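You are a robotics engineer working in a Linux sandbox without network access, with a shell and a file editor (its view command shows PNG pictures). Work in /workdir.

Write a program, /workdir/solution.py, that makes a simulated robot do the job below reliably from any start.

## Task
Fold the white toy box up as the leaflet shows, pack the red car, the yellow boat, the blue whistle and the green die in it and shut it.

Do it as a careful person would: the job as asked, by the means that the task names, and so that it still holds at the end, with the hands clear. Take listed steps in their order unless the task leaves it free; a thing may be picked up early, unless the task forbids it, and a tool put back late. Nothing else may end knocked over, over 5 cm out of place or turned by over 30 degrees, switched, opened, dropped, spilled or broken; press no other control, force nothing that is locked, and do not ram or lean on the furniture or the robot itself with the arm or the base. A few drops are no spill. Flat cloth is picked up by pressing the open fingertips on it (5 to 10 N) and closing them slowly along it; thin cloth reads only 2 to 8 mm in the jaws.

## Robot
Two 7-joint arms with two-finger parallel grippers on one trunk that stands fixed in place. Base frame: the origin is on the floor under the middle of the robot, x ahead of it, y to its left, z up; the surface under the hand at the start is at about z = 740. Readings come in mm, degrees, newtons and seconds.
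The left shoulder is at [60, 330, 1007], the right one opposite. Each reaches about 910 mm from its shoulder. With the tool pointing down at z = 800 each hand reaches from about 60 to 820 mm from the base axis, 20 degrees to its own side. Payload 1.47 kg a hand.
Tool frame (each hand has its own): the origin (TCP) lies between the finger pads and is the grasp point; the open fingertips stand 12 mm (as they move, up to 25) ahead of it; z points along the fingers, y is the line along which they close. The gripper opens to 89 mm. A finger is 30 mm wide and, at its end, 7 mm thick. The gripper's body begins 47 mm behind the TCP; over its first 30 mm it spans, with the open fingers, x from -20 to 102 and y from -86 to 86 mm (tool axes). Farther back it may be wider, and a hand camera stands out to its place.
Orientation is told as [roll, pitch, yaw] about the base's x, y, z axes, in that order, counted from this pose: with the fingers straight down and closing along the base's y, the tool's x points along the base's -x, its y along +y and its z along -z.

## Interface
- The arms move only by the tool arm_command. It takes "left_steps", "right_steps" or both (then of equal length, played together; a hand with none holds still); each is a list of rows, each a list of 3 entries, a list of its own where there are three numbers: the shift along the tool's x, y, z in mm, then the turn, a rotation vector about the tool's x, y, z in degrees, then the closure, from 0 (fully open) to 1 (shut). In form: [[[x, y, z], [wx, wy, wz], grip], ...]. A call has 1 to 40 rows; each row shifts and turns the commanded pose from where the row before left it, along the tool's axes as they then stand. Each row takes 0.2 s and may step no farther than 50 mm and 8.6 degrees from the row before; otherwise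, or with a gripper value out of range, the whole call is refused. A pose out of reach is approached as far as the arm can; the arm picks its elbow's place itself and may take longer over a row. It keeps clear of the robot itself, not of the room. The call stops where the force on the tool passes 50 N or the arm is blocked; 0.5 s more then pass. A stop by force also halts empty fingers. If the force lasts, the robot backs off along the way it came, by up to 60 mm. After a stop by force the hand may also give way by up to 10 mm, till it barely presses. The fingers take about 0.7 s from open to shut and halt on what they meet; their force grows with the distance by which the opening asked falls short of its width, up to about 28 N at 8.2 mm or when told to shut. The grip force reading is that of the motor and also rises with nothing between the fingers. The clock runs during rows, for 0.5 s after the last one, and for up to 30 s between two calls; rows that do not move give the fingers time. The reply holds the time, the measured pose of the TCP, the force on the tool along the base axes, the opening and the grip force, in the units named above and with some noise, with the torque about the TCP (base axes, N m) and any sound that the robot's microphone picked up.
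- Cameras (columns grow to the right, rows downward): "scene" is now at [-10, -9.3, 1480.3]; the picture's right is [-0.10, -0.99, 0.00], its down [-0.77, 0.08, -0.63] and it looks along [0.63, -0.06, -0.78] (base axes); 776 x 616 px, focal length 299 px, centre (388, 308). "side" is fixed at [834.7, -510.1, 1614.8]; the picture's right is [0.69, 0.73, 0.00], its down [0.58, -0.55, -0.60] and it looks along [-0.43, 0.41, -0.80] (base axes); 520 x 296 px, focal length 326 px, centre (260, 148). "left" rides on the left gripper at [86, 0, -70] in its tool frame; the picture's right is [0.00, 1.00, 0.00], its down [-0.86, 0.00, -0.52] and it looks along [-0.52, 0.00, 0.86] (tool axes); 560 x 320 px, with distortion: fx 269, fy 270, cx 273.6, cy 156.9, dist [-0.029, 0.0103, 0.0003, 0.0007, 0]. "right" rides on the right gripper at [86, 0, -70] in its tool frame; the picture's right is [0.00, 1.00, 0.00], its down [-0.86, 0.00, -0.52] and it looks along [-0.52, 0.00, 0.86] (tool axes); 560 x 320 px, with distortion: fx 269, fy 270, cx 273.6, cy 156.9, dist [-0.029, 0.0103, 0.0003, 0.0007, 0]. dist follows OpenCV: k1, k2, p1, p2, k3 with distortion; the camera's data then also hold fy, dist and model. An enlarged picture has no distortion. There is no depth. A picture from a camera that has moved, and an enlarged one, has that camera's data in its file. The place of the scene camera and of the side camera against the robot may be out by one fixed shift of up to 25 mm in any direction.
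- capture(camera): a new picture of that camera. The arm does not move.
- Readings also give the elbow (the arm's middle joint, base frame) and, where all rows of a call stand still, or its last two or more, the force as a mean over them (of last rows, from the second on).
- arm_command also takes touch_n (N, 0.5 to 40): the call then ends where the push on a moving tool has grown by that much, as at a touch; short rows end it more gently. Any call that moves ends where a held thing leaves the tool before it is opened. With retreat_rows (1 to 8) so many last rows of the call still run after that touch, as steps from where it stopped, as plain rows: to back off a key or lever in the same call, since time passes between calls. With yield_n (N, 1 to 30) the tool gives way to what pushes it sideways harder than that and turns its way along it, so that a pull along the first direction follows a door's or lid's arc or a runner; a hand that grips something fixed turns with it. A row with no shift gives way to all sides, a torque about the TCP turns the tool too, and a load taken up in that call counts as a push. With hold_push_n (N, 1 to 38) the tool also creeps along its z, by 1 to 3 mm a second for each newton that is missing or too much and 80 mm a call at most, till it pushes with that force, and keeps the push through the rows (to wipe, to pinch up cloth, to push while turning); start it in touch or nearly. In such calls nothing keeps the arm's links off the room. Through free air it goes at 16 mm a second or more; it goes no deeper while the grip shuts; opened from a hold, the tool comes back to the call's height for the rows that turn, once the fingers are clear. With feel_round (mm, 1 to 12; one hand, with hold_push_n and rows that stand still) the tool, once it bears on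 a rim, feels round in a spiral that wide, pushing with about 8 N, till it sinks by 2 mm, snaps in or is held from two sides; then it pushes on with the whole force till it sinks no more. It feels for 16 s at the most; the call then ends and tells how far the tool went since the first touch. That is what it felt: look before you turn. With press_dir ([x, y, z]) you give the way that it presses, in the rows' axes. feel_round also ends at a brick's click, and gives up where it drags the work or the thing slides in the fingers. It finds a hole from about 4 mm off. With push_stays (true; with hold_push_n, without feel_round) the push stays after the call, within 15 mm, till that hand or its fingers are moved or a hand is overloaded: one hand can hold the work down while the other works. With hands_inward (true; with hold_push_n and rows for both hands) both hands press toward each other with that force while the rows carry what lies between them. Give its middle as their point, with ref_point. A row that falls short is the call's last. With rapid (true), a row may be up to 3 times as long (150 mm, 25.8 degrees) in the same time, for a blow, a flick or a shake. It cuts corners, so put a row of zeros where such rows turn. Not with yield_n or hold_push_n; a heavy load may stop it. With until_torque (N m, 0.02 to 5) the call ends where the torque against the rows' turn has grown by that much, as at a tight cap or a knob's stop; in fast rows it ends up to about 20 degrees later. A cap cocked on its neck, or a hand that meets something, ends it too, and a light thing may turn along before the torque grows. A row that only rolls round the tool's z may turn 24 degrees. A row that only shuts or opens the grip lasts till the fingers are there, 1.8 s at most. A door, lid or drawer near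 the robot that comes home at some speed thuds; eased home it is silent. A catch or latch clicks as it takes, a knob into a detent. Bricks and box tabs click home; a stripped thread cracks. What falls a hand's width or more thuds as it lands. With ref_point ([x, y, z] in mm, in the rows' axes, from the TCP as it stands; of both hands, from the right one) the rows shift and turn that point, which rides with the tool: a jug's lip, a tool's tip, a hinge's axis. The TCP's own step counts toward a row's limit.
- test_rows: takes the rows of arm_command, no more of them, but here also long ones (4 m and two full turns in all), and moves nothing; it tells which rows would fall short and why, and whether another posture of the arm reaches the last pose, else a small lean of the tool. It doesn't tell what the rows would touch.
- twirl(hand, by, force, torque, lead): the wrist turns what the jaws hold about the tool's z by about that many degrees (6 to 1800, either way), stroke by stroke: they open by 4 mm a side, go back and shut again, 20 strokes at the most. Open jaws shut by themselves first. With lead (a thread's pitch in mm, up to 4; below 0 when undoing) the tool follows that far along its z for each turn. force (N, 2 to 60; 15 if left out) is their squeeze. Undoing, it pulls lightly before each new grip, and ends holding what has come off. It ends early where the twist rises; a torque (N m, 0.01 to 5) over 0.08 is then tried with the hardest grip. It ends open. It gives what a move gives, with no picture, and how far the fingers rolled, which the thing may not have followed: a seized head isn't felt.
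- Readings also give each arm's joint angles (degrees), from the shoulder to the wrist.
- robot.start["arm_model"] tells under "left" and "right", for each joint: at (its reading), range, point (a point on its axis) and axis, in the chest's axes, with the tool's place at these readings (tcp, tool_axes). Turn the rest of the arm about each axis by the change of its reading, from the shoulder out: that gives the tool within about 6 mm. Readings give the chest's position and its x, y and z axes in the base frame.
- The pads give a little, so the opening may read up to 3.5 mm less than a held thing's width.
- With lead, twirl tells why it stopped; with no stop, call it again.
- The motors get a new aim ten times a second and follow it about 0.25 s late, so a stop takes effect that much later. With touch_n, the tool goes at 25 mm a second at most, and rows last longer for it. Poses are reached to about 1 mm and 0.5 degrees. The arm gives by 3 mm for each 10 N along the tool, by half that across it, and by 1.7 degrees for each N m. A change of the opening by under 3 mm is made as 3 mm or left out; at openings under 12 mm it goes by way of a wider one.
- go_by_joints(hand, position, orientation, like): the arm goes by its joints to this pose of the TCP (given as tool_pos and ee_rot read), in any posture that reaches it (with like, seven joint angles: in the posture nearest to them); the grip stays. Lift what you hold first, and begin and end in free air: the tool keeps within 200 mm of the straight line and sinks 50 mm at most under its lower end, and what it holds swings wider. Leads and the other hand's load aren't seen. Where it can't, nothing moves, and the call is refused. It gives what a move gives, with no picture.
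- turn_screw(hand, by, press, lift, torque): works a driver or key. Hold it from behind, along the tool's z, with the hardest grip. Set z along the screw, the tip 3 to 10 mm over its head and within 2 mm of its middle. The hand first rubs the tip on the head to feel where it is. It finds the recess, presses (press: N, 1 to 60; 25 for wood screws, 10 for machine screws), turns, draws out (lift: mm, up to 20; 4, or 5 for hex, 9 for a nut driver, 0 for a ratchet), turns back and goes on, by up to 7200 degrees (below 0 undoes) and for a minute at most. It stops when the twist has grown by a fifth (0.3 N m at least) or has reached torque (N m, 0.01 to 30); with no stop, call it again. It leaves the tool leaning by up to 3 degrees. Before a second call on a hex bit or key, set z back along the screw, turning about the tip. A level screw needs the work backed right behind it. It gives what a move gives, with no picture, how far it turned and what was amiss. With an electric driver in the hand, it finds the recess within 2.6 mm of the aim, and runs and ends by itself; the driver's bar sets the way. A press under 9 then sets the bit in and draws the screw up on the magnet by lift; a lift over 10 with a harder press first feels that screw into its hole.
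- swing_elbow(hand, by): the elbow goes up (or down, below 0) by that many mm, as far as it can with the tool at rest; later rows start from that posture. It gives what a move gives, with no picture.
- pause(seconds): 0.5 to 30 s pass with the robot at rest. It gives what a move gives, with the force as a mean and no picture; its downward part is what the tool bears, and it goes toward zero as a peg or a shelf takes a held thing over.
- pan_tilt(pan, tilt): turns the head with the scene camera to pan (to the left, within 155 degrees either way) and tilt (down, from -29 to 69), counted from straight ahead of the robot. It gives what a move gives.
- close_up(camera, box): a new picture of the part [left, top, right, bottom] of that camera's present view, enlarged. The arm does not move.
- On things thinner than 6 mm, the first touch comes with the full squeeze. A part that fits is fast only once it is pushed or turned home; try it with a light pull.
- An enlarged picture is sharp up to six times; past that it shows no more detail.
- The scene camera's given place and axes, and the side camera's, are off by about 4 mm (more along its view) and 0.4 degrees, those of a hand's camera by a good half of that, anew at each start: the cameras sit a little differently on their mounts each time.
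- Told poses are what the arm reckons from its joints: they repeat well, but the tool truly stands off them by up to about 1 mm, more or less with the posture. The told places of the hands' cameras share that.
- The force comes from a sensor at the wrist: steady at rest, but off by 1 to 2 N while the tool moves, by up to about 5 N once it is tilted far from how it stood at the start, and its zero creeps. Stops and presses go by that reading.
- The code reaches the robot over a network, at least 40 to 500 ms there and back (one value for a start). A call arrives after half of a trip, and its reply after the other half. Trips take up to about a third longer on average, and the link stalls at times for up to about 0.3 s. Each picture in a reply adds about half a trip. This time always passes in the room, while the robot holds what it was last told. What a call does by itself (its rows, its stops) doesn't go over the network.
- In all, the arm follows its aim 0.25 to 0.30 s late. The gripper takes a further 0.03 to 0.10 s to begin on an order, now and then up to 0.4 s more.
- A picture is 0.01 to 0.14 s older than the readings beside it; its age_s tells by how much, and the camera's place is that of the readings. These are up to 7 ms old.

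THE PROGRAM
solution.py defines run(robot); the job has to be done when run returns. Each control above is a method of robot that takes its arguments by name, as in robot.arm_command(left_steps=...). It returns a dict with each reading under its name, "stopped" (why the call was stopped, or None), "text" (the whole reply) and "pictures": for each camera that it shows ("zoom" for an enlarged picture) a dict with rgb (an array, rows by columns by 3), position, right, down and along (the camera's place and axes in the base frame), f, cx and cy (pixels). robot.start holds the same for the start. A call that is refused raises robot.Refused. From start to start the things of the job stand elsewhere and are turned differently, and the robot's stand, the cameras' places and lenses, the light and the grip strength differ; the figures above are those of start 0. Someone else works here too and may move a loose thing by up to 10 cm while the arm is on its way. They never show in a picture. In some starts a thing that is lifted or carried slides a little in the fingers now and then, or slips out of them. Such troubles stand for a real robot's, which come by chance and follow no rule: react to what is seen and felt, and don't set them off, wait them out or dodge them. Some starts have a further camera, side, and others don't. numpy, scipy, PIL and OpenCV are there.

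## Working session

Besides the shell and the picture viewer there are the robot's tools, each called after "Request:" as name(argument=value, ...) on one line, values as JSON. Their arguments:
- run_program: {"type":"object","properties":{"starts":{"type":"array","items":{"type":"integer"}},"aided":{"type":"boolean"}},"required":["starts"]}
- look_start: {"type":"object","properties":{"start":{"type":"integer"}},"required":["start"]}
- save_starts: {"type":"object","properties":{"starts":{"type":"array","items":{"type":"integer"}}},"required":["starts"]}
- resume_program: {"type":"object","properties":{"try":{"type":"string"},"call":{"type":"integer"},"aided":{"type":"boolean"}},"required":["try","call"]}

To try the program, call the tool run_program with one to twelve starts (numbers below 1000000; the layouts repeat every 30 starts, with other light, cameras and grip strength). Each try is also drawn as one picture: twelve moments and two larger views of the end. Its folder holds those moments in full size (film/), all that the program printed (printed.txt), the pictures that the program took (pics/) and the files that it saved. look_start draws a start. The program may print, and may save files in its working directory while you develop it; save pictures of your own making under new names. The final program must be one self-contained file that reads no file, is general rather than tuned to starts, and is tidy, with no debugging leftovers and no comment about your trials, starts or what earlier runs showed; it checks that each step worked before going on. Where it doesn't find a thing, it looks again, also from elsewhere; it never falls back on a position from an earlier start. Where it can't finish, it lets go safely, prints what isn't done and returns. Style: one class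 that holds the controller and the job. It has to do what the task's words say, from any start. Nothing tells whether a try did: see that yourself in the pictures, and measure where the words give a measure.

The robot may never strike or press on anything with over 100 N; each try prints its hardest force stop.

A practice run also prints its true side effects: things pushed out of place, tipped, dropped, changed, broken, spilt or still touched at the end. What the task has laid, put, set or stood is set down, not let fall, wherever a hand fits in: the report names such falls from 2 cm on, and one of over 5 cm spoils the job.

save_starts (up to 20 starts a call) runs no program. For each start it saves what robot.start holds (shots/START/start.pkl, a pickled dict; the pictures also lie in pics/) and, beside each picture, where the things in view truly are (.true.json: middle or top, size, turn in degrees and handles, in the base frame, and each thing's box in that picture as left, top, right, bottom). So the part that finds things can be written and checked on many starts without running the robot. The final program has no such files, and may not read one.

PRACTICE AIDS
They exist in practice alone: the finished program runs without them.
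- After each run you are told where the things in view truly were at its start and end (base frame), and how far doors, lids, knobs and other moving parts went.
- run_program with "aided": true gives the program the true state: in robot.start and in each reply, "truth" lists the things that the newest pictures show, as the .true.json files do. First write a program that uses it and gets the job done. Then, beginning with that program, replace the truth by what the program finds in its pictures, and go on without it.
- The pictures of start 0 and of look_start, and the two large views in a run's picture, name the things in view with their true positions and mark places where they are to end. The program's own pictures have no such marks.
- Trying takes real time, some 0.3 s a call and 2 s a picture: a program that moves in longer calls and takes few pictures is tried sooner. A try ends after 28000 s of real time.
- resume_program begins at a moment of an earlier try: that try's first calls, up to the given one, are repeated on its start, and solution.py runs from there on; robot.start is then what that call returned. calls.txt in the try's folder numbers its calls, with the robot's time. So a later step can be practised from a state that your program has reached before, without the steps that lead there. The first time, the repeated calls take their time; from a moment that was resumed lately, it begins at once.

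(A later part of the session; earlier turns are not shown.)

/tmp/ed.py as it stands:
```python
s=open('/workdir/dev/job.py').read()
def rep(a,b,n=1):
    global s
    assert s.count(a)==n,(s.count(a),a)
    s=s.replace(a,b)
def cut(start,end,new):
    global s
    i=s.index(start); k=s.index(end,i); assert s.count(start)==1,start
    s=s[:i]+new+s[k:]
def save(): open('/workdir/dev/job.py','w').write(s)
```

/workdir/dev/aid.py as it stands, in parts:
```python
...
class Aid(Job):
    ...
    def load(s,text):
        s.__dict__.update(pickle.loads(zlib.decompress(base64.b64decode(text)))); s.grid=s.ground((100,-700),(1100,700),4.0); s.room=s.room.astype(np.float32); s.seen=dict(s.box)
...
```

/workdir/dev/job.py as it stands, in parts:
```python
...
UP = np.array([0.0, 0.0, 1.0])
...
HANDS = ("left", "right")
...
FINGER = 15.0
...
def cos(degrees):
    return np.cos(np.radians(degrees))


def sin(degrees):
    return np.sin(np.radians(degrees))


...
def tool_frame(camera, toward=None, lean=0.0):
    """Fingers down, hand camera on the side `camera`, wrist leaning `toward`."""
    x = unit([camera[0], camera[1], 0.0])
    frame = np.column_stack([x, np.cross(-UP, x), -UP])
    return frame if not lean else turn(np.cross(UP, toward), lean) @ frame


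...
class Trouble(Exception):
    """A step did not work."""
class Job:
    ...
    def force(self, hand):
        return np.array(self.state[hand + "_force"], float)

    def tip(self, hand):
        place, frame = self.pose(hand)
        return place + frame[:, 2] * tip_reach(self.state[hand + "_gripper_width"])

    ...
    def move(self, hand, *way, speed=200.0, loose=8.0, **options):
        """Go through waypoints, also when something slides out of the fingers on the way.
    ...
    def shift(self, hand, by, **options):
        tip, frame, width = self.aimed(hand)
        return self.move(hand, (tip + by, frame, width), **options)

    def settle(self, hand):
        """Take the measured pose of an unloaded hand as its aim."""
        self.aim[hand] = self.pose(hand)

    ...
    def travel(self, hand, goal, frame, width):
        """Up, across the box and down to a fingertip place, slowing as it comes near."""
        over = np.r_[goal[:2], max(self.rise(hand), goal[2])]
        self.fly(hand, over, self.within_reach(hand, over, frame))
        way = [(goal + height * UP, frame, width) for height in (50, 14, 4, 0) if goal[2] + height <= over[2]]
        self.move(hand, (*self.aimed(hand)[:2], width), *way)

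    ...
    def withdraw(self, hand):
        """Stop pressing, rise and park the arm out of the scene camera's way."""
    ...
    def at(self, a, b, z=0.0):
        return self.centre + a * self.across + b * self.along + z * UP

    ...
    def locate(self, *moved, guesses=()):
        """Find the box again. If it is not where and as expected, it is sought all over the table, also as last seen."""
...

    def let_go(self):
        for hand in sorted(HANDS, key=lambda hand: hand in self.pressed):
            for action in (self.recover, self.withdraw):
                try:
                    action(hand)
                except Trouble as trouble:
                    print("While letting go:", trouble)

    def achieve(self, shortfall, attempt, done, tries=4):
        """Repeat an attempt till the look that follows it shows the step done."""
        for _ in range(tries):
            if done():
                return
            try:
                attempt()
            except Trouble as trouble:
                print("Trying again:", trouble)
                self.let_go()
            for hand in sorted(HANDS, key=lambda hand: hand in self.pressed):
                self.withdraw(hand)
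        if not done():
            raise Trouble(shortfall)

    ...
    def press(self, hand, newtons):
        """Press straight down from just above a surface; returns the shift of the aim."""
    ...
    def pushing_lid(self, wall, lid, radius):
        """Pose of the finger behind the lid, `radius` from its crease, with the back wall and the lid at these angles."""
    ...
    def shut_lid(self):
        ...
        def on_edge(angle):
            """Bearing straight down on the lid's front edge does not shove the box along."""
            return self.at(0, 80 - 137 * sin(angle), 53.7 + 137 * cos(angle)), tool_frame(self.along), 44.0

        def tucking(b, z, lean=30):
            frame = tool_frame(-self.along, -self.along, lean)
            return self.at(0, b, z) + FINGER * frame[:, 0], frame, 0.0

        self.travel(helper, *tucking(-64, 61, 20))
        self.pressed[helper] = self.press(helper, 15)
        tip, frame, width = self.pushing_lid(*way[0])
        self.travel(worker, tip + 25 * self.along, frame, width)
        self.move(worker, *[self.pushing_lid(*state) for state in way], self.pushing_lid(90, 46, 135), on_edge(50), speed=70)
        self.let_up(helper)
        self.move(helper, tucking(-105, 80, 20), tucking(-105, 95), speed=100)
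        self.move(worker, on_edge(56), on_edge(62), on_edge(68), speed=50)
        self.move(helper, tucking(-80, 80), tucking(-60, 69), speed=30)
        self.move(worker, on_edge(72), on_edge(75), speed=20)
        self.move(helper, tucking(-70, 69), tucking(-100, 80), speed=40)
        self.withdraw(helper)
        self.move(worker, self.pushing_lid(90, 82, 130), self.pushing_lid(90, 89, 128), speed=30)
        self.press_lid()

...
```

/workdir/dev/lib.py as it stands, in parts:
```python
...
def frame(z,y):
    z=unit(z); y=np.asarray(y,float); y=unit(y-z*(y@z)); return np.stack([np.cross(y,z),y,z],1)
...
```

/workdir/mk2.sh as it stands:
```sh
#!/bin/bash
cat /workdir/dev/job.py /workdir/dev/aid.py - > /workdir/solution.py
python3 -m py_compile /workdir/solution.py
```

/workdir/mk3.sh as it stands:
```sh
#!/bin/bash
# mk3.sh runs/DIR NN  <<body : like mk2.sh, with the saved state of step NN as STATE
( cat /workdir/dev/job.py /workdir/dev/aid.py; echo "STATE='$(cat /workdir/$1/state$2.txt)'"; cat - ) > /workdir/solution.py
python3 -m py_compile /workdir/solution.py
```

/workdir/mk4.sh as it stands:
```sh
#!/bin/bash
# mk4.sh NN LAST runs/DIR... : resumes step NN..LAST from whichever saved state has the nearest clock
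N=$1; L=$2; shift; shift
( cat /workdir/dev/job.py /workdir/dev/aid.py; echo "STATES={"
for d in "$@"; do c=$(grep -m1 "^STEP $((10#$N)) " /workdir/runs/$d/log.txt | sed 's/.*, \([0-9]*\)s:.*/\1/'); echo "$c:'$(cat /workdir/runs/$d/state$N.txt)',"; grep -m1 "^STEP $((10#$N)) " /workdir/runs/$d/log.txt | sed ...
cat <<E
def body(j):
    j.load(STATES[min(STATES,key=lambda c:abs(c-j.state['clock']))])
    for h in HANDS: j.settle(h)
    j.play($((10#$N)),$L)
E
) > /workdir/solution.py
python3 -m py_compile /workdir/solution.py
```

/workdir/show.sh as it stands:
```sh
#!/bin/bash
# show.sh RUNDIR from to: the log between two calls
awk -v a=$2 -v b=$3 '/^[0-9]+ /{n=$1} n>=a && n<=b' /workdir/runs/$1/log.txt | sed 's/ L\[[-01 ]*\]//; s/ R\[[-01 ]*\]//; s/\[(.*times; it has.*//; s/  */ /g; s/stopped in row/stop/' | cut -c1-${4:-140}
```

```bash
cd /workdir && python3 - <<'EOF'
exec(open('/tmp/ed.py').read())
rep('''            return self.at(0, 80 - 137 * sin(angle), 53.7 + 137 * cos(angle)), tool_frame(self.along), 44.0

        def tucking(b, z, lean=30):''','''            frame = tool_frame(self.along, self.along, 13)
            return self.at(0, 72 - 137 * sin(angle), 53.7 + 137 * cos(angle)) + 8 * frame[:, 0], frame, 44.0

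        def tucking(b, z, lean=42):''')
rep('''        self.move(helper, tucking(-105, 80, 20), tucking(-105, 95), speed=100)''','''        self.move(helper, tucking(-100, 80, 25), tucking(-110, 95), speed=100)''')
rep('''tucking(-80, 80), tucking(-60, 69), speed=30)''','''tucking(-80, 81), tucking(-60, 72), speed=30)''')
rep('''        self.move(helper, tucking(-70, 69), tucking(-100, 80), speed=40)''','''        self.move(helper, tucking(-70, 73), tucking(-135, 120, 30), speed=50)''')
cut('    def let_go(self):','    def achieve(','''    def let_go(self):
        """Free the working hand before the holding one, and take the upper hand away before the lower."""
        for action, order in [(self.recover, lambda hand: hand in self.pressed), (self.withdraw, lambda hand: -self.tip(hand)[2])]:
            for hand in sorted(HANDS, key=order):
                try:
                    action(hand)
                except Trouble as trouble:
                    print("While letting go:", trouble)

''')
save()
EOF
./mk4.sh 16 16 063_start17 063_start13 063_start12
cat > v.sh <<'EOF'
#!/bin/bash
# v.sh RUN from to [lines]
/workdir/show.sh $1 $2 $3 220 | sed "s/\[('hardest.*//; s/fw=.*in=[0-9]* //; s/ns=.*//" | cut -c1-150 | head -${4:-45}
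EOF
chmod +x v.sh
```

```text
063_start17 STEP 16 at call 487, 827s: shut the lid
063_start13 STEP 16 at call 605, 979s: shut the lid
063_start12 STEP 16 at call 496, 882s: shut the lid
```

Request:
resume_program(try="063_start13", call=605, aided=true)

```text
start 13: the program ran to its end; ended at 1521 s after 257 calls; force stops 1, the hardest at 56 N; side effects: none; picture: runs/068_start13/film.png
truly, at the start (base frame, mm): white toy box middle [416.0, -34.0, 741.0], turned -160.0 degrees; red car middle [420.0, 374.0, 749.0], turned -160.0 degrees; white toy box inside top [416.0, -35.0, 742.0], turned -160.0 degrees; yellow boat middle [664.0, -239.0, 750.0], turned -44.0 degrees; blue whistle middle [324.0, -376.0, 748.0], turned -75.0 degrees; green die middle [499.0, 242.0, 750.0], turned -19.0 degrees; white toy box inner wall middle [363.0, 111.0, 741.0], turned to -0.0 degrees (shut 90.0, open 0.0); white toy box left front ear middle [487.0, 97.0, 741.0], turned to -0.0 degrees (shut 90.0, open 0.0); white toy box wall top middle [373.0, 85.0, 741.0], turned to -0.0 degrees (shut 90.0, open 0.0); white toy box right lid wing middle [387.0, -254.0, 741.0], turned to 0.0 degrees (shut 90.0, open 0.0); white toy box lid middle [482.0, -215.0, 741.0], turned to 0.0 degrees (shut 90.0, open 0.0); white toy box front wall middle [382.0, 58.0, 741.0], turned to -0.0 degrees (shut 90.0, open 0.0); white toy box right back ear middle [345.0, -164.0, 741.0], turned to 0.0 degrees (shut 90.0, open 0.0); white toy box back wall middle [450.0, -127.0, 741.0], turned to -0.0 degrees (shut 90.0, open 0.0); white toy box lid flap middle [513.0, -300.0, 741.0], turned to 0.0 degrees (shut 90.0, open 0.0); white toy box left side middle [521.0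, 4.0, 741.0], turned to -0.0 degrees (shut 90.0, open 0.0)
truly, at the end (base frame, mm): white toy box middle [403.0, -1.0, 741.0], turned -170.0 degrees; red car middle [430.0, 30.0, 751.0], turned -82.0 degrees; white toy box inside top [403.0, -2.0, 742.0], turned -170.0 degrees; yellow boat middle [371.0, 17.0, 752.0], turned -83.0 degrees; blue whistle middle [437.0, -34.0, 750.0], turned -109.0 degrees; green die middle [379.0, -45.0, 752.0], turned 8.0 degrees; white toy box lid flap middle [417.0, -82.0, 919.0], turned to 80.8 degrees (shut 90.0, open 0.0); white toy box lid middle [421.0, -105.0, 848.0], turned to 44.4 degrees (shut 90.0, open 0.0); white toy box right lid wing middle [337.0, -99.0, 851.0], turned to 90.9 degrees (shut 90.0, open 0.0); white toy box left lid wing middle [499.0, -71.0, 851.0], turned to 90.0 degrees (shut 90.0, open 0.0); white toy box wall top middle [391.0, 68.0, 793.0], turned to 95.3 degrees (shut 90.0, open 0.0); white axle pin middle [401.0, -540.0, 759.0], turned 180.0 degrees; white toy box back wall middle [419.0, -89.0, 760.0], turned to 47.0 degrees (shut 90.0, open 0.0); white axle pin middle [353.0, -540.0, 759.0], turned 0.0 degrees; white axle pin middle [449.0, -540.0, 759.0], turned 180.0 degrees; white toy box right back ear middle [358.0, -80.0, 767.0], turned to 89.1 degrees (shut 90.0, open 0.0)
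truly, parts that move: white toy box inner wall turns from 90 (shut) to 0 (open) degrees: -0 at the start, -0 to 90 on the way, 83.9 at the end; white toy box left front ear turns from 90 (shut) to 0 (open) degrees: -0 at the start, -0 to -0 on the way, -0 at the end; white toy box wall top turns from 90 (shut) to 0 (open) degrees: -0 at the start, -0 to 97 on the way, 95.3 at the end; white toy box right lid wing turns from 90 (shut) to 0 (open) degrees: 0 at the start, 0 to 91.6 on the way, 90.9 at the end; white toy box lid turns from 90 (shut) to 0 (open) degrees: 0 at the start, -0.7 to 79 on the way, 44.4 at the end; white toy box front wall turns from 90 (shut) to 0 (open) degrees: -0 at the start, -0 to 90.4 on the way, 89.5 at the end; white toy box right back ear turns from 90 (shut) to 0 (open) degrees: 0 at the start, 0 to 89.2 on the way, 89.1 at the end; white toy box back wall turns from 90 (shut) to 0 (open) degrees: -0 at the start, -0 to 47.1 on the way, 47 at the end
Not done: shut the lid
ANGLES Rs=90.0 Ls=89.8 fw=89.5 top=95.3 in=83.9 bw=47.0 lid=44.4 flap=80.8 Lw=90.0 Rw=90.9 Rfe=89.6 Lbe=88.9 Rbe=89.1
```

```bash
cd /workdir && ./v.sh 068_start13 0 40 32
```

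```text
STEP 16 at call 0, 982s: shut the lid
1 982s close_up flap=80 Lw=91 Rw=92 top=89 Rfe=90 box[385 49 741] -179/0 
 SEE 1 scene 0.93 [384.8 48.9 271.2] err[-0.2 -0.1 0.2] bw=34 flap=80 
2 989s go_by_joints l[ 0. -77.8 231.9] w32.0 e284 Rs=90 Ls=89 Rbe=87 Lbe=86 bw=34 
3 992s l[ 0. -78.1 56.1] w0.0 e301 
4 993s l[ -0.3 -78.5 50.8] w0.0 e302 L[-2 0 9] 
5 994s l[ -0.2 -78.4 50.6] w0.0 e302 L[-4 0 14] 
6 996s go_by_joints r[ -0.4 280.5 231.6] w35.6 e234 L[-4 0 14] 
7 998s r[ 0.2 280.9 36.3] w43.6 e305 L[-3 0 14] 
8 1005s r[ -0.1 -24.8 139.3] w43.6 e201 L[-2 1 13] lid=49 box[386 49 741] -179/0 
9 1006s l[ 0.2 -79. 70.8] w0.0 e299 
10 1008s l[ -0.6 -120.2 84.9] w0.0 e315 
11 1010s r[ 0.3 -45.9 101.9] w43.6 e166 lid=67 
12 1012s l[ 0. -70.3 62.1] w0.0 e315 flap=99 box[386 44 741] -179/0 
13 1014s r[ 0.9 -51.9 94.5] w45.5 e159 L[0 5 0] R[-4 -6 18] flap=98 lid=71 top=90 box[386 44 743] -179/2 
14 1017s l[ -0.3 -147.5 112.8] w0.0 e301 R[-2 -3 14] flap=93 lid=75 box[386 45 745] -179/4 
15 1018s l[ -0.6 -147.5 231.5] w0.0 e283 R[-2 -3 14] box[387 45 745] -179/3 
16 1020s go_by_joints l[ 20.7 -264. 280.3] w0.0 e333 R[-1 -3 14] box[387 46 745] -179/3 
17 1022s r[ 4.2 -49. 93.9] w42.5 e135 R[ 1 -1 9] top=97 in=84 box[387 46 743] -179/2 stop 7 (right hand): the force on the tool passed its limit 
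Trying again: the right hand did not get there: stop 7 (right hand): the force on the tool passed its limit at 56 N (the readings are from after the s
18 1023s r[ 4.2 -48.8 93.4] w40.3 e135 R[0 0 6] box[386 49 741] -179/0 
19 1025s r[ 3.4 -43.1 150.4] w43.2 e160 flap=81 lid=42 
20 1026s r[ 4.4 -43.4 229.5] w43.2 e179 
21 1030s go_by_joints r[ 7. 362.7 279.9] w43.2 e334 
 SEE 22 scene 0.91 [385.3 47.9 271.6] err[-0.7 -1.1 0.6] bw=45 lid=43 flap=80 
23 1036s go_by_joints l[ -0.5 -77.8 269.3] w0.0 e299 
24 1038s l[ 0.7 -78.9 55.4] w0.0 e305 Rbe=89 Lbe=89 bw=46 
25 1039s l[ 0.4 -79.1 50.4] w0.0 e305 L[-2 0 9] top=95 
26 1040s l[ 0.5 -79. 50.3] w0.0 e305 L[-2 0 10] 
27 1041s l[ 0.5 -79. 50.2] w0.0 e305 L[-3 0 15] 
28 1043s go_by_joints r[ -0.1 161.5 269.1] w43.2 e307 L[-4 0 15] 
29 1046s r[ -0.5 161.2 59. ] w43.2 e306 L[-2 0 14] box[386 48 741] -179/0 
```

```bash
cd /workdir && python3 - <<'EOF'
exec(open('/tmp/ed.py').read())
rep("def tucking(b, z, lean=42):","def tucking(b, z, lean=35):")
cut('''        self.move(worker, on_edge(56), on_edge(62), on_edge(68), speed=50)''','''        self.withdraw(helper)
        self.move(worker, self.pushing_lid(90, 82''','''        # Back on the lid's face, the push has a forward part that stands up to the push on the flap.
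        self.move(worker, on_edge(56), on_edge(62), on_edge(67), self.pushing_lid(90, 68, 135), self.pushing_lid(90, 68, 95), speed=50)
        self.move(helper, tucking(-80, 80), tucking(-58, 70), speed=30)
        if self.move(worker, self.pushing_lid(90, 72, 95), self.pushing_lid(90, 76, 95), speed=20, touch_n=8):
            raise Trouble("the flap does not go in")
        self.move(helper, tucking(-70, 71), tucking(-135, 120, 25), speed=50)
''')
rep("self.move(worker, self.pushing_lid(90, 82, 130), self.pushing_lid(90, 89, 128), speed=30)","self.move(worker, self.pushing_lid(90, 82, 118), self.pushing_lid(90, 89, 128), speed=30)")
save()
EOF
./mk4.sh 16 16 063_start17 063_start13 063_start12
```

```text
063_start17 STEP 16 at call 487, 827s: shut the lid
063_start13 STEP 16 at call 605, 979s: shut the lid
063_start12 STEP 16 at call 496, 882s: shut the lid
```

Request:
resume_program(try="063_start13", call=605, aided=true)

```text
start 13: the program ran to its end; ended at 1055 s after 24 calls; force stops 0; side effects: none; picture: runs/069_start13/film.png
truly, at the start (base frame, mm): white toy box middle [416.0, -34.0, 741.0], turned -160.0 degrees; red car middle [420.0, 374.0, 749.0], turned -160.0 degrees; white toy box inside top [416.0, -35.0, 742.0], turned -160.0 degrees; yellow boat middle [664.0, -239.0, 750.0], turned -44.0 degrees; blue whistle middle [324.0, -376.0, 748.0], turned -75.0 degrees; green die middle [499.0, 242.0, 750.0], turned -19.0 degrees; white toy box inner wall middle [363.0, 111.0, 741.0], turned to -0.0 degrees (shut 90.0, open 0.0); white toy box left front ear middle [487.0, 97.0, 741.0], turned to -0.0 degrees (shut 90.0, open 0.0); white toy box wall top middle [373.0, 85.0, 741.0], turned to -0.0 degrees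 (shut 90.0, open 0.0); white toy box right lid wing middle [387.0, -254.0, 741.0], turned to 0.0 degrees (shut 90.0, open 0.0); white toy box lid middle [482.0, -215.0, 741.0], turned to 0.0 degrees (shut 90.0, open 0.0); white toy box front wall middle [382.0, 58.0, 741.0], turned to -0.0 degrees (shut 90.0, open 0.0); white toy box right back ear middle [345.0, -164.0, 741.0], turned to 0.0 degrees (shut 90.0, open 0.0); white toy box back wall middle [450.0, -127.0, 741.0], turned to -0.0 degrees (shut 90.0, open 0.0); white toy box lid flap middle [513.0, -300.0, 741.0], turned to 0.0 degrees (shut 90.0, open 0.0); white toy box left side middle [521.0, 4.0, 741.0], turned to -0.0 degrees (shut 90.0, open 0.0)
truly, at the end (base frame, mm): white toy box middle [384.0, 65.0, 741.0], turned -178.0 degrees; red car middle [415.0, 88.0, 751.0], turned -90.0 degrees; white toy box inside top [384.0, 63.0, 742.0], turned -178.0 degrees; yellow boat middle [354.0, 85.0, 752.0], turned -91.0 degrees; blue whistle middle [413.0, 29.0, 750.0], turned -116.0 degrees; green die middle [353.0, 26.0, 752.0], turned 1.0 degrees; white toy box wall top middle [382.0, 135.0, 793.0], turned to 89.1 degrees (shut 90.0, open 0.0); white toy box front wall middle [382.0, 137.0, 767.0], turned to 89.5 degrees (shut 90.0, open 0.0); white toy box lid flap middle [383.0, 128.0, 771.0], turned to 87.5 degrees (shut 90.0, open 0.0); white toy box inner wall middle [383.0, 132.0, 767.0], turned to 90.1 degrees (shut 90.0, open 0.0); white toy box lid middle [385.0, 59.0, 793.0], turned to 92.3 degrees (shut 90.0, open 0.0); white axle pin middle [401.0, -540.0, 759.0], turned 180.0 degrees; white axle pin middle [353.0, -540.0, 759.0], turned 0.0 degrees; white axle pin middle [449.0, -540.0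, 759.0], turned 180.0 degrees; white axle pin middle [497.0, -540.0, 759.0], turned 0.0 degrees; white toy box left lid wing middle [467.0, 65.0, 773.0], turned to 91.1 degrees (shut 90.0, open 0.0)
truly, parts that move: white toy box inner wall turns from 90 (shut) to 0 (open) degrees: -0 at the start, -0 to 90.1 on the way, 90.1 at the end; white toy box left front ear turns from 90 (shut) to 0 (open) degrees: -0 at the start, -0 to -0 on the way, -0 at the end; white toy box wall top turns from 90 (shut) to 0 (open) degrees: -0 at the start, -0 to 89.2 on the way, 89.1 at the end; white toy box right lid wing turns from 90 (shut) to 0 (open) degrees: 0 at the start, 0 to 91.6 on the way, 91.6 at the end; white toy box lid turns from 90 (shut) to 0 (open) degrees: 0 at the start, -0.7 to 92.3 on the way, 92.3 at the end; white toy box front wall turns from 90 (shut) to 0 (open) degrees: -0 at the start, -0 to 89.5 on the way, 89.5 at the end; white toy box right back ear turns from 90 (shut) to 0 (open) degrees: 0 at the start, 0 to 87.1 on the way, 87.1 at the end; white toy box back wall turns from 90 (shut) to 0 (open) degrees: -0 at the start, -0 to 90.5 on the way, 89.2 at the end
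The box is folded, packed and shut.
ANGLES Rs=90.3 Ls=89.4 fw=89.5 top=89.1 in=90.1 bw=89.2 lid=92.3 flap=87.5 Lw=91.1 Rw=91.6 Rfe=89.6 Lbe=86.2 Rbe=87.1
```

Request:
resume_program(try="063_start17", call=487, aided=true)

```text
start 17: the program ran to its end; ended at 912 s after 24 calls; force stops 0; side effects: none; picture: runs/070_start17/film.png
truly, at the start (base frame, mm): white toy box middle [554.0, -29.0, 741.0], turned 10.0 degrees; red car middle [594.0, 323.0, 749.0], turned 152.0 degrees; white toy box inside top [554.0, -28.0, 742.0], turned 10.0 degrees; yellow boat middle [559.0, -297.0, 750.0], turned -81.0 degrees; blue whistle middle [484.0, -306.0, 748.0], turned 146.0 degrees; green die middle [680.0, 380.0, 750.0], turned -37.0 degrees; white toy box lid flap middle [504.0, 250.0, 741.0], turned to 0.0 degrees (shut 90.0, open 0.0); white toy box lid middle [520.0, 161.0, 741.0], turned to 0.0 degrees (shut 90.0, open 0.0); white toy box inner wall middle [582.0, -181.0, 741.0], turned to -0.0 degrees (shut 90.0, open 0.0); white toy box left lid wing middle [419.0, 146.0, 741.0], turned to 0.0 degrees (shut 90.0, open 0.0); white toy box wall top middle [577.0, -153.0, 741.0], turned to -0.0 degrees (shut 90.0, open 0.0); white toy box right lid wing middle [621.0, 183.0, 741.0], turned to 0.0 degrees (shut 90.0, open 0.0); white toy box front wall middle [572.0, -125.0, 741.0], turned to -0.0 degrees (shut 90.0, open 0.0); white toy box back wall middle [537.0, 68.0, 741.0], turned to -0.0 degrees (shut 90.0, open 0.0); white toy box left front ear middle [462.0, -146.0, 741.0], turned to -0.0 degrees (shut 90.0, open 0.0); white toy box right front ear middle [682.0, -106.0, 741.0], turned to -0.0 degrees (shut 90.0, open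 0.0)
truly, at the end (base frame, mm): white toy box middle [512.0, -68.0, 741.0], turned -2.0 degrees; red car middle [544.0, -92.0, 751.0], turned -91.0 degrees; white toy box inside top [512.0, -67.0, 742.0], turned -2.0 degrees; yellow boat middle [479.0, -90.0, 752.0], turned -89.0 degrees; blue whistle middle [545.0, -32.0, 750.0], turned 86.0 degrees; green die middle [479.0, -26.0, 752.0], turned -1.0 degrees; white toy box wall top middle [510.0, -138.0, 793.0], turned to 89.6 degrees (shut 90.0, open 0.0); white toy box front wall middle [510.0, -140.0, 767.0], turned to 89.5 degrees (shut 90.0, open 0.0); white toy box lid flap middle [510.0, -132.0, 771.0], turned to 87.4 degrees (shut 90.0, open 0.0); white toy box inner wall middle [510.0, -135.0, 767.0], turned to 89.7 degrees (shut 90.0, open 0.0); white toy box left lid wing middle [430.0, -63.0, 773.0], turned to 90.8 degrees (shut 90.0, open 0.0); white toy box lid middle [512.0, -62.0, 793.0], turned to 92.4 degrees (shut 90.0, open 0.0); white toy box left side middle [427.0, -65.0, 767.0], turned to 90.9 degrees (shut 90.0, open 0.0); white toy box right lid wing middle [594.0, -69.0, 773.0], turned to 92.1 degrees (shut 90.0, open 0.0); white toy box right side middle [598.0, -71.0, 767.0], turned to 89.4 degrees (shut 90.0, open 0.0); white toy box left back ear middle [457.0, 4.0, 766.0], turned to 89.7 degrees (shut 90.0, open 0.0)
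truly, parts that move: white toy box lid flap turns from 90 (shut) to 0 (open) degrees: 0 at the start, 0 to 107 on the way, 87.4 at the end; white toy box lid turns from 90 (shut) to 0 (open) degrees: 0 at the start, -0.7 to 92.4 on the way, 92.4 at the end; white toy box inner wall turns from 90 (shut) to 0 (open) degrees: -0 at the start, -0 to 89.7 on the way, 89.7 at the end; white toy box left lid wing turns from 90 (shut) to 0 (open) degrees: 0 at the start, 0 to 90.8 on the way, 90.8 at the end; white toy box wall top turns from 90 (shut) to 0 (open) degrees: -0 at the start, -0 to 89.7 on the way, 89.6 at the end; white toy box right lid wing turns from 90 (shut) to 0 (open) degrees: 0 at the start, 0 to 92.2 on the way, 92.1 at the end; white toy box front wall turns from 90 (shut) to 0 (open) degrees: -0 at the start, -0 to 89.5 on the way, 89.5 at the end; white toy box back wall turns from 90 (shut) to 0 (open) degrees: -0 at the start, -0 to 90.5 on the way, 87.7 at the end
The box is folded, packed and shut.
ANGLES Rs=89.4 Ls=90.9 fw=89.5 top=89.6 in=89.7 bw=87.7 lid=92.4 flap=87.4 Lw=90.8 Rw=92.1 Lbe=89.7 Rbe=86.1
```

```bash
cd /workdir && ./v.sh 069_start13 8 40 20; ./v.sh 070_start17 8 40 20
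```

```text
8 1006s r[ -0.2 -25.1 139.7] w43.6 e202 L[-1 0 12] lid=49 
9 1007s l[ 0.4 -77.9 70.6] w0.0 e300 
10 1010s l[ -0.9 -122.8 86. ] w0.0 e309 
11 1013s r[-0.3 -0.7 86.2] w43.6 e182 lid=67 bw=90 box[385 48 741] -179/0 
12 1016s l[ -0.5 -69.8 61.4] w0.0 e310 flap=107 lid=69 bw=89 
13 1017s r[-0.7 -4.6 75.4] w43.6 e162 R[ 0 -2 2] flap=112 lid=75 bw=90 box[385 47 741] -179/0 
14 1020s l[ -0.2 -149.1 113. ] w0.0 e298 flap=98 
15 1021s l[ -0.3 -148.8 231.1] w0.0 e280 box[386 47 741] -179/0 
16 1023s go_by_joints l[ 21. -264.5 279.9] w0.0 e334 lid=76 
17 1025s r[ -0.7 -40.4 55.7] w43.6 e118 flap=92 lid=88 box[384 64 741] -178/0 
18 1027s r[ -0.8 -41.1 48.1] w43.6 e115 R[ 0 -1 4] flap=88 lid=92 
19 1042s pause R[ 0 -1 4] box[384 65 741] -178/0 
20 1044s r[ -1.4 -40.7 71.6] w43.6 e126 
21 1050s pause 
22 1051s r[ -0.5 -40.3 232.3] w43.6 e175 
23 1054s go_by_joints r[ 7.9 362.9 279.9] w43.6 e334 
 SEE 24 scene 0.99 [383.5 63.8 272. ] err[-0.5 -1.2 0. ] bw=87 lid=92 flap=80 
The box is folded, packed and shut.
ANGLES Rs=90.3 Ls=89.4 fw=89.5 top=89.1 in=90.1 bw=89.2 lid=92.3 flap=87.5 Lw=91.1 Rw=91.6 Rfe=89.6 Lbe=86.2 Rbe=87.1
8 862s l[ -0.3 -25. 139.5] w44.1 e222 R[-1 0 13] lid=50 bw=90 
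9 864s r[ -0.1 -77.9 70.9] w0.0 e281 
10 865s r[ 0.5 -122.6 86.3] w0.0 e306 
11 869s l[-0.7 -0.2 85.8] w44.1 e218 L[0 2 0] lid=68 Lbe=90 box[513 -54 741] -1/0 
12 872s r[ 0.5 -70. 62. ] w0.0 e287 L[0 2 1] flap=103 lid=72 bw=87 
13 874s l[-0.3 -4.4 74.5] w44.1 e205 L[0 3 2] R[-1 -2 0] flap=107 lid=79 box[513 -53 741] -1/0 
14 876s r[ 0.9 -148.4 113.6] w0.0 e314 flap=95 
15 878s r[ 0.8 -149.2 232.2] w0.0 e336 
16 880s go_by_joints r[-106.2 -260.4 280.1] w0.0 e335 lid=80 
17 882s l[ -1.4 -41. 54.9] w44.1 e168 flap=90 lid=90 bw=90 box[512 -68 741] -2/0 
18 884s l[ -0.2 -41.7 50.7] w44.3 e166 L[-2 2 7] flap=88 lid=92 
19 899s pause L[-1 1 7] box[513 -68 741] -2/0 
20 901s l[ -0.9 -40.9 71. ] w44.1 e171 bw=88 box[512 -68 741] -2/0 
21 907s pause 
22 908s l[ -0.5 -40.1 230.8] w44.1 e192 
23 912s go_by_joints l[-118. 366.5 280.1] w44.1 e335 
 SEE 24 scene 1.00 [510.3 -67.8 87.6] err[-1.7 0.2 -0.4] bw=87 lid=93 flap=80 
The box is folded, packed and shut.
ANGLES Rs=89.4 Ls=90.9 fw=89.5 top=89.6 in=89.7 bw=87.7 lid=92.4 flap=87.4 Lw=90.8 Rw=92.1 Lbe=89.7 Rbe=86.1
```

Request:
resume_program(try="067_start13", call=627, aided=true)

```text
start 13: the program ran to its end; ended at 1104 s after 25 calls; force stops 1, the hardest at 62 N; side effects: none; picture: runs/071_start13/film.png
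truly, at the start (base frame, mm): white toy box middle [416.0, -34.0, 741.0], turned -160.0 degrees; red car middle [420.0, 374.0, 749.0], turned -160.0 degrees; white toy box inside top [416.0, -35.0, 742.0], turned -160.0 degrees; yellow boat middle [664.0, -239.0, 750.0], turned -44.0 degrees; blue whistle middle [324.0, -376.0, 748.0], turned -75.0 degrees; green die middle [499.0, 242.0, 750.0], turned -19.0 degrees; white toy box inner wall middle [363.0, 111.0, 741.0], turned to -0.0 degrees (shut 90.0, open 0.0); white toy box left front ear middle [487.0, 97.0, 741.0], turned to -0.0 degrees (shut 90.0, open 0.0); white toy box wall top middle [373.0, 85.0, 741.0], turned to -0.0 degrees (shut 90.0, open 0.0); white toy box right lid wing middle [387.0, -254.0, 741.0], turned to 0.0 degrees (shut 90.0, open 0.0); white toy box lid middle [482.0, -215.0, 741.0], turned to 0.0 degrees (shut 90.0, open 0.0); white toy box front wall middle [382.0, 58.0, 741.0], turned to -0.0 degrees (shut 90.0, open 0.0); white toy box right back ear middle [345.0, -164.0, 741.0], turned to 0.0 degrees (shut 90.0, open 0.0); white toy box back wall middle [450.0, -127.0, 741.0], turned to -0.0 degrees (shut 90.0, open 0.0); white toy box lid flap middle [513.0, -300.0, 741.0], turned to 0.0 degrees (shut 90.0, open 0.0); white toy box left side middle [521.0, 4.0, 741.0], turned to -0.0 degrees (shut 90.0, open 0.0)
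truly, at the end (base frame, mm): white toy box middle [382.0, 48.0, 741.0], turned -177.0 degrees; red car middle [411.0, 73.0, 751.0], turned -88.0 degrees; white toy box inside top [382.0, 47.0, 742.0], turned -177.0 degrees; yellow boat middle [350.0, 68.0, 752.0], turned -89.0 degrees; blue whistle middle [411.0, 14.0, 750.0], turned -114.0 degrees; green die middle [351.0, 9.0, 752.0], turned 2.0 degrees; white toy box wall top middle [377.0, 118.0, 793.0], turned to 89.0 degrees (shut 90.0, open 0.0); white toy box front wall middle [377.0, 120.0, 767.0], turned to 89.5 degrees (shut 90.0, open 0.0); white toy box lid flap middle [378.0, 111.0, 771.0], turned to 87.4 degrees (shut 90.0, open 0.0); white toy box inner wall middle [378.0, 115.0, 767.0], turned to 90.2 degrees (shut 90.0, open 0.0); white axle pin middle [401.0, -540.0, 759.0], turned 180.0 degrees; white axle pin middle [353.0, -540.0, 759.0], turned 0.0 degrees; white axle pin middle [449.0, -540.0, 759.0], turned 180.0 degrees; white toy box lid middle [382.0, 42.0, 793.0], turned to 92.5 degrees (shut 90.0, open 0.0); white axle pin middle [497.0, -540.0, 759.0], turned 0.0 degrees; white toy box left lid wing middle [464.0, 51.0, 773.0], turned to 90.6 degrees (shut 90.0, open 0.0)
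truly, parts that move: white toy box inner wall turns from 90 (shut) to 0 (open) degrees: -0 at the start, -0 to 90.2 on the way, 90.2 at the end; white toy box left front ear turns from 90 (shut) to 0 (open) degrees: -0 at the start, -0 to -0 on the way, -0 at the end; white toy box wall top turns from 90 (shut) to 0 (open) degrees: -0 at the start, -0 to 89.2 on the way, 89 at the end; white toy box right lid wing turns from 90 (shut) to 0 (open) degrees: 0 at the start, 0 to 91.6 on the way, 91.6 at the end; white toy box lid turns from 90 (shut) to 0 (open) degrees: 0 at the start, -0.7 to 92.5 on the way, 92.5 at the end; white toy box front wall turns from 90 (shut) to 0 (open) degrees: -0 at the start, -0 to 89.5 on the way, 89.5 at the end; white toy box right back ear turns from 90 (shut) to 0 (open) degrees: 0 at the start, 0 to 89.2 on the way, 89.2 at the end; white toy box back wall turns from 90 (shut) to 0 (open) degrees: -0 at the start, -0 to 86.9 on the way, 86.9 at the end
The box is folded, packed and shut.
ANGLES Rs=90.3 Ls=89.4 fw=89.5 top=89.0 in=90.2 bw=86.9 lid=92.5 flap=87.4 Lw=90.6 Rw=91.6 Rfe=89.6 Lbe=88.9 Rbe=89.2
```

```bash
cd /workdir && ./v.sh 071_start13 0 40 30; echo; ./v.sh 063_start13 88 135 60
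```

```text
STEP 16 at call 0, 1028s: shut the lid
1 1028s close_up flap=80 lid=39 top=89 Lw=91 Rw=92 Rfe=90 box[383 42 741] -178/0 
 SEE 1 scene 0.91 [382.5 41.9 272.2] err[-0.5 -0.1 0.2] bw=44 lid=40 flap=80 
2 1039s go_by_joints l[ 0.2 -77.6 270.7] w12.1 e298 Rs=90 Ls=89 
3 1042s l[ -0.3 -77.2 55.2] w0.0 e304 Rbe=89 Lbe=89 bw=45 
4 1043s l[ 0.1 -77.5 51.1] w0.0 e304 L[-2 0 8] 
5 1044s l[ 0.2 -77.5 51. ] w0.0 e304 L[-2 0 12] 
6 1044s l[ 0.2 -77.8 50.9] w0.0 e304 L[-3 0 15] 
7 1047s go_by_joints r[ -0. 166. 271.8] w43.6 e300 L[-2 0 14] 
8 1049s r[ -0.2 165.9 57. ] w43.6 e306 L[-3 0 15] 
9 1054s r[ 0.6 -25.2 139.4] w43.6 e284 L[-2 0 15] lid=58 
10 1055s l[ -0.3 -77.8 70.6] w0.0 e304 
11 1058s l[ 1. -122.1 86. ] w0.0 e314 
12 1061s r[ 0.8 -0.3 86. ] w43.6 e284 lid=73 bw=86 box[383 41 741] -178/0 
13 1063s l[ 0.3 -69.2 60.6] w0.0 e311 flap=101 box[383 39 741] -178/0 
14 1065s r[ 1.1 -4.1 74.7] w43.6 e275 lid=80 box[383 38 741] -178/0 
15 1068s l[ 0.8 -148.2 113.1] w0.0 e302 flap=94 
16 1069s l[ 0.8 -147.5 270.6] w0.0 e292 
17 1072s go_by_joints l[ 28.3 -270.8 279.2] w0.0 e330 
18 1074s r[ 0.9 -40. 55.3] w43.6 e243 flap=91 lid=89 box[382 48 741] -177/0 
19 1075s r[ 1.1 -40.3 50. ] w43.9 e240 R[-1 -3 8] flap=88 lid=92 
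20 1091s pause R[ 0 -2 8] 
21 1093s r[ 0.7 -40. 71.2] w43.6 e246 
22 1098s pause 
23 1100s r[ -0.1 -40. 269.6] w43.6 e270 
24 1103s go_by_joints r[ 3.8 355.7 280. ] w43.6 e332 
 SEE 25 scene 0.99 [381.1 47. 273.6] err[-0.9 -1. 0.6] bw=87 lid=93 flap=80 
The box is folded, packed and shut.
ANGLES Rs=90.3 Ls=89.4 fw=89.5 top=89.0 in=90.2 bw=86.9 lid=92.5 flap=87.4 Lw=90.6 Rw=91.6 Rfe=89.6 Lbe=88.9 Rbe=89.2

88 110s go_by_joints l[ 49.3 -40.1 139.9] w32.0 e302 
89 113s l[ 51.5 -39.6 7.9] w0.0 e279 
90 114s l[ 51. -40.6 1.6] w0.0 e285 L[-3 1 27] 
91 115s l[ 51. -40.6 1.6] w0.0 e288 L[-3 1 37] 
 SEE 92 scene 0.99 [417. -34.5 290.3] err[-0. -0.5 0.3] 
93 117s go_by_joints r[-157.7 20.2 140. ] w33.1 e274 L[-3 2 38] 
94 120s r[-157.7 18.8 3.7] w0.0 e260 L[-3 1 36] 
95 121s r[-157.2 19.3 -0.4] w0.0 e261 L[-3 1 37] 
96 121s r[-157.5 19. -1.1] w0.0 e261 L[-3 1 36] 
97 122s r[-157.4 19.3 -1.1] w0.0 e261 L[-3 1 37] R[1 1 2] 
98 123s r[-156.5 19.3 -1.3] w0.0 e261 L[-3 2 37] R[-4 -1 7] 
99 124s r[-153.7 20.1 -0.9] w0.0 e261 L[0 2 5] stop 1 (right hand): the force on the tool passed its limit 
Trying again: the right hand did not get there: stop 1 (right hand): the force on the tool passed its limit at 50 N (the readings are from after the s
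100 125s r[-153.4 19.6 -1. ] w11.5 e261 L[-1 1 5] R[-1 1 2] 
101 127s r[-152.8 20.2 58.4] w12.1 e265 L[0 1 5] box[417 -35 741] -160/0 
102 128s r[-153.4 20.4 139. ] w12.1 e274 L[0 0 4] 
103 130s go_by_joints r[-112.6 256.4 280.1] w12.1 e334 L[0 1 5] 
104 131s l[ 51.5 -40.6 15.9] w0.0 e287 
105 132s l[ 52. -40.8 141.3] w0.0 e302 
106 134s go_by_joints l[ 105.1 -332.7 280. ] w0.0 e333 
 SEE 107 scene 0.99 [417.2 -35.2 290.3] err[ 0.2 -0.2 0.3] 
108 141s go_by_joints l[ 50.4 -40. 140.5] w0.0 e303 
109 143s l[ 49.6 -40.4 7.3] w0.0 e272 
110 144s l[ 49.5 -40.9 1.6] w0.0 e277 L[-3 0 28] 
111 145s l[ 49.5 -40.9 1.5] w0.0 e279 L[-4 0 36] 
 SEE 112 scene 0.97 [417.3 -35.2 290.3] err[ 0.3 -0.2 0.3] 
113 147s go_by_joints r[-157.7 20. 139.7] w12.1 e275 L[-4 0 36] 
114 150s r[-157.7 19.3 3.7] w0.0 e259 L[-4 0 36] 
115 151s r[-157.8 19.3 -0.2] w0.0 e260 L[-3 0 35] 
116 152s r[-158.1 19.8 -1.2] w0.0 e260 L[-4 1 36] 
117 153s r[-157.9 20.4 -1.3] w0.0 e260 L[-3 0 36] R[ 0 -1 3] 
118 153s r[-156.1 19.8 -1.3] w0.0 e260 L[-4 0 36] R[-2 -1 5] 
119 154s r[-153.5 20. -1. ] w0.0 e260 L[-4 0 36] R[-2 -3 6] 
120 155s r[-153.1 20. -1. ] w0.0 e260 L[-3 0 35] R[-10 -6 14] 
121 156s r[-153.2 20.1 -1. ] w0.0 e261 L[-3 0 36] R[-10 -3 5] 
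122 157s r[-152.6 20.9 1.2] w0.0 e261 L[-4 1 37] R[-8 -2 0] Rs=2 box[418 -35 741] -160/0 
123 158s r[-151. 21.4 9.6] w0.0 e259 L[-3 0 35] R[-8 -4 0] Rs=12 
124 160s r[-148.4 21.2 18.5] w0.0 e258 L[-2 0 35] R[-9 -4 2] Rs=22 
125 161s r[-138.8 20.5 29.3] w0.0 e257 L[-2 0 35] Rs=8 
126 163s r[-157.4 19.1 3.2] w0.0 e261 L[-2 0 35] 
127 164s r[-157.4 19.4 -0.6] w0.0 e262 L[-3 1 36] 
128 164s r[-157.5 20.1 -1.2] w0.0 e262 L[-2 0 35] 
129 165s r[-156.2 20.5 -1.1] w0.0 e258 L[-2 0 35] R[-3 -3 7] 
130 166s r[-152.9 20.3 -1.2] w0.0 e259 L[-2 0 36] R[-1 -2 6] 
131 167s r[-151.6 20. -1. ] w0.0 e259 L[-1 1 4] stop 1 (right hand): the force on the tool passed its limit 
Trying again: the right hand did not get there: stop 1 (right hand): the force on the tool passed its limit at 50 N (the readings are from after the s
132 168s r[-151.3 19.5 -0.9] w11.5 e259 L[-1 0 4] R[-2 0 4] box[419 -35 741] -160/0 
133 170s r[-151.1 19.6 58.4] w12.1 e262 L[-1 0 5] 
134 171s r[-151.1 19.9 139.8] w12.1 e272 L[-1 0 5] 
135 172s go_by_joints r[-113. 255.8 280.3] w12.1 e334 L[-1 0 5] 
```

```bash
cd /workdir && grep -n "Trying" runs/063_start13/log.txt | cut -c1-420 | head -5; sed -n 97,101p runs/063_start13/calls.txt | cut -c1-400; ./v.sh 063_start13 144 200 70 | grep -v "go_by\|SEE"
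```

```text
88:Trying again: the right hand did not get there: stopped in row 1 (right hand): the force on the tool passed its limit at 50 N (the readings are from after the stop); the commanded pose is now the measured one
121:Trying again: the right hand did not get there: stopped in row 1 (right hand): the force on the tool passed its limit at 50 N (the readings are from after the stop); the commanded pose is now the measured one
141:Trying again: the right hand did not get there: stopped in row 1 (right hand): the force on the tool passed its limit at 50 N (the readings are from after the stop); the commanded pose is now the measured one
188:Trying again: the right hand did not get there: stopped in row 1 (right hand): the force on the tool passed its limit at 50 N (the readings are from after the stop); the commanded pose is now the measured one
97 122.2 s arm_command
98 123.0 s arm_command
99 124.1 s arm_command
100 125.1 s arm_command
101 126.6 s arm_command
146 192s r[-156.8 19.3 3. ] w0.0 e262 L[-2 2 36] 
147 193s r[-156.6 20.3 -0.9] w0.0 e263 L[-2 2 36] 
148 194s r[-156.5 20.1 -1.1] w0.0 e263 L[-2 2 36] R[ 0 -1 3] 
149 195s r[-155.3 20.2 -1. ] w0.0 e263 L[-2 2 36] R[-4 -2 7] 
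150 196s r[-153.9 20.4 -0.9] w0.0 e263 L[-1 1 5] box[419 -36 741] -160/0 stop 1 (right hand): the force on the tool passed its limit 
Trying again: the right hand did not get there: stop 1 (right hand): the force on the tool passed its limit at 50 N (the readings are from after the s
151 197s r[-152.9 19.3 -1. ] w12.1 e263 L[-2 0 5] R[-2 0 6] 
152 198s r[-153.5 20.5 58.5] w12.1 e265 L[-1 0 4] 
153 200s r[-153.3 20.9 140. ] w12.1 e273 L[-2 0 4] 
155 203s l[ 51.3 -39.9 16.1] w0.0 e279 
156 204s l[ 51.7 -40.6 140.4] w0.0 e303 
160 215s l[ 50.5 -40. 8.3] w0.0 e267 
161 216s l[ 48.9 -40.4 1.7] w0.0 e272 L[-3 -1 28] 
162 217s l[ 48.8 -40.4 1.7] w0.0 e274 L[-4 -1 34] 
163 217s close_up L[-4 -1 34] box[420 -36 741] -160/0 
165 222s r[-157.2 19.5 2.7] w0.0 e262 L[-4 0 35] 
166 223s r[-157. 19.8 -1. ] w0.0 e263 L[-4 -1 34] 
167 223s r[-157. 19.8 -1. ] w0.0 e263 L[-4 -1 34] R[-1 -2 4] 
168 224s r[-155.3 20. -1.2] w0.0 e263 L[-3 0 34] R[-4 -2 8] 
169 225s r[-152.7 19.9 -1.2] w0.0 e263 L[-4 0 34] R[-3 -3 8] 
170 226s r[-152.5 19.9 -1.1] w0.0 e263 L[-3 -1 33] R[-12 -7 17] 
171 227s r[-152.5 20. -0.7] w0.0 e264 L[-3 -1 33] R[-8 -3 1] 
172 228s r[-151.8 20.5 1.1] w0.0 e263 L[-3 -1 32] R[-11 -4 1] Rs=10 
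173 229s r[-148.9 20.7 10.4] w0.0 e261 L[-2 -1 32] R[-7 -4 1] Rs=21 
174 230s r[-144.7 20.7 19.2] w0.0 e259 L[-2 -1 32] R[-6 -3 2] Rs=31 box[421 -36 741] -160/0 
175 232s r[-138.2 20.9 27.9] w0.0 e258 L[-2 -1 33] R[-4 -3 1] Rs=44 
176 233s r[-130.4 20.1 35.8] w0.0 e258 L[-2 -1 32] R[-2 -1 0] Rs=55 
177 235s r[-156.9 19.1 3.7] w0.0 e260 L[-2 -1 32] Rs=24 
178 236s r[-156.9 20.1 -0.5] w0.0 e262 L[-2 -1 32] 
179 237s r[-157.1 19.9 -1. ] w0.0 e262 L[-2 -1 32] 
180 238s r[-157.1 20. -1. ] w0.0 e262 L[-2 -1 33] R[-1 -2 5] 
181 238s r[-155.3 20.5 -1.2] w0.0 e262 L[-2 -1 33] R[-2 -1 5] 
182 239s r[-151.7 20.6 -1.3] w0.0 e262 L[-2 -1 32] R[-1 -2 6] 
183 240s r[-149.2 20.2 -1. ] w0.0 e263 L[-2 -1 32] R[-2 -2 7] 
184 241s r[-148.2 20.1 -1. ] w0.0 e263 L[-2 0 32] R[-7 -4 12] 
185 242s r[-148.1 20. -1. ] w0.0 e263 L[-2 -1 32] R[-10 -6 15] 
186 243s r[-147.9 20.1 -0.9] w0.0 e263 L[-2 -1 32] R[-13 -4 9] 
187 243s r[-146.3 20.3 1.5] w0.0 e263 L[-2 0 32] R[-11 -5 6] Rs=27 
188 245s r[-141.3 20.6 11.3] w0.0 e261 L[ 0 -1 32] R[-2 -1 0] Rs=38 box[421 -35 741] -160/0 
189 246s r[-136.8 20.2 20.3] w0.0 e259 L[ 0 0 32] R[-2 0 0] Rs=46 
190 248s r[-129.9 19.8 28.9] w0.0 e258 L[-1 0 32] R[-2 0 0] Rs=56 
191 249s r[-156.6 20.5 3.3] w0.0 e262 L[-1 0 33] Rs=26 
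192 250s r[-156.8 20.1 -0.2] w0.0 e263 L[-1 0 32] 
193 251s r[-157.8 21.3 -1.1] w0.0 e263 L[-1 0 32] 
194 252s r[-157.7 21.2 -1.1] w0.0 e263 L[-1 0 32] R[-2 -2 5] 
195 253s r[-155.3 20.3 -1.1] w0.0 e262 L[0 0 4] box[421 -36 741] -160/0 stop 1 (right hand): the force on the tool passed its limit 
Trying again: the right hand did not get there: stop 1 (right hand): the force on the tool passed its limit at 50 N (the readings are from after the s
196 254s r[-154.9 19.1 -0.8] w12.1 e262 L[-1 0 4] R[-1 1 3] 
197 256s r[-155.1 19.9 57.9] w12.1 e265 L[0 0 4] 
198 257s r[-155.2 21. 139.3] w12.1 e274 L[-1 0 4] 
200 260s l[ 50.3 -40.1 16.9] w0.0 e274 
```

```bash
cd /workdir && grep "^STEP 1 " runs/063_start13/log.txt; ./mk3.sh runs/063_start13 01 <<'EOF'
def body(j):
    j.load(STATE)
    for h in HANDS: j.settle(h)
    j.locate()
    hand='right'; inward=j.across; frame=tool_frame(j.across)
    start=j.at(-86,20)-inward*(52.3+FINGER+14)+3*UP
    j.travel(hand,start,frame,0.0)
    for speed,relief in [(30,0),(4,0),(30,1),(4,1)]:
        for k in range(3):
            print('TRIAL',speed,relief)
            try:
                idle=j.force(hand); j.press(hand,3)
                for _ in range(4):
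                    f=j.force(hand)-idle
                    j.shift(hand,inward*2.5+relief*0.25*(f[2]-1)*UP,speed=speed,loose=40)
            except Trouble as t: print('STOP',str(t)[-150:-100])
            j.settle(hand); j.shift(hand,5*UP); j.move(hand,(start,frame,0.0))
EOF
```

```text
STEP 1 at call 42, 57s: fold up the near side
```

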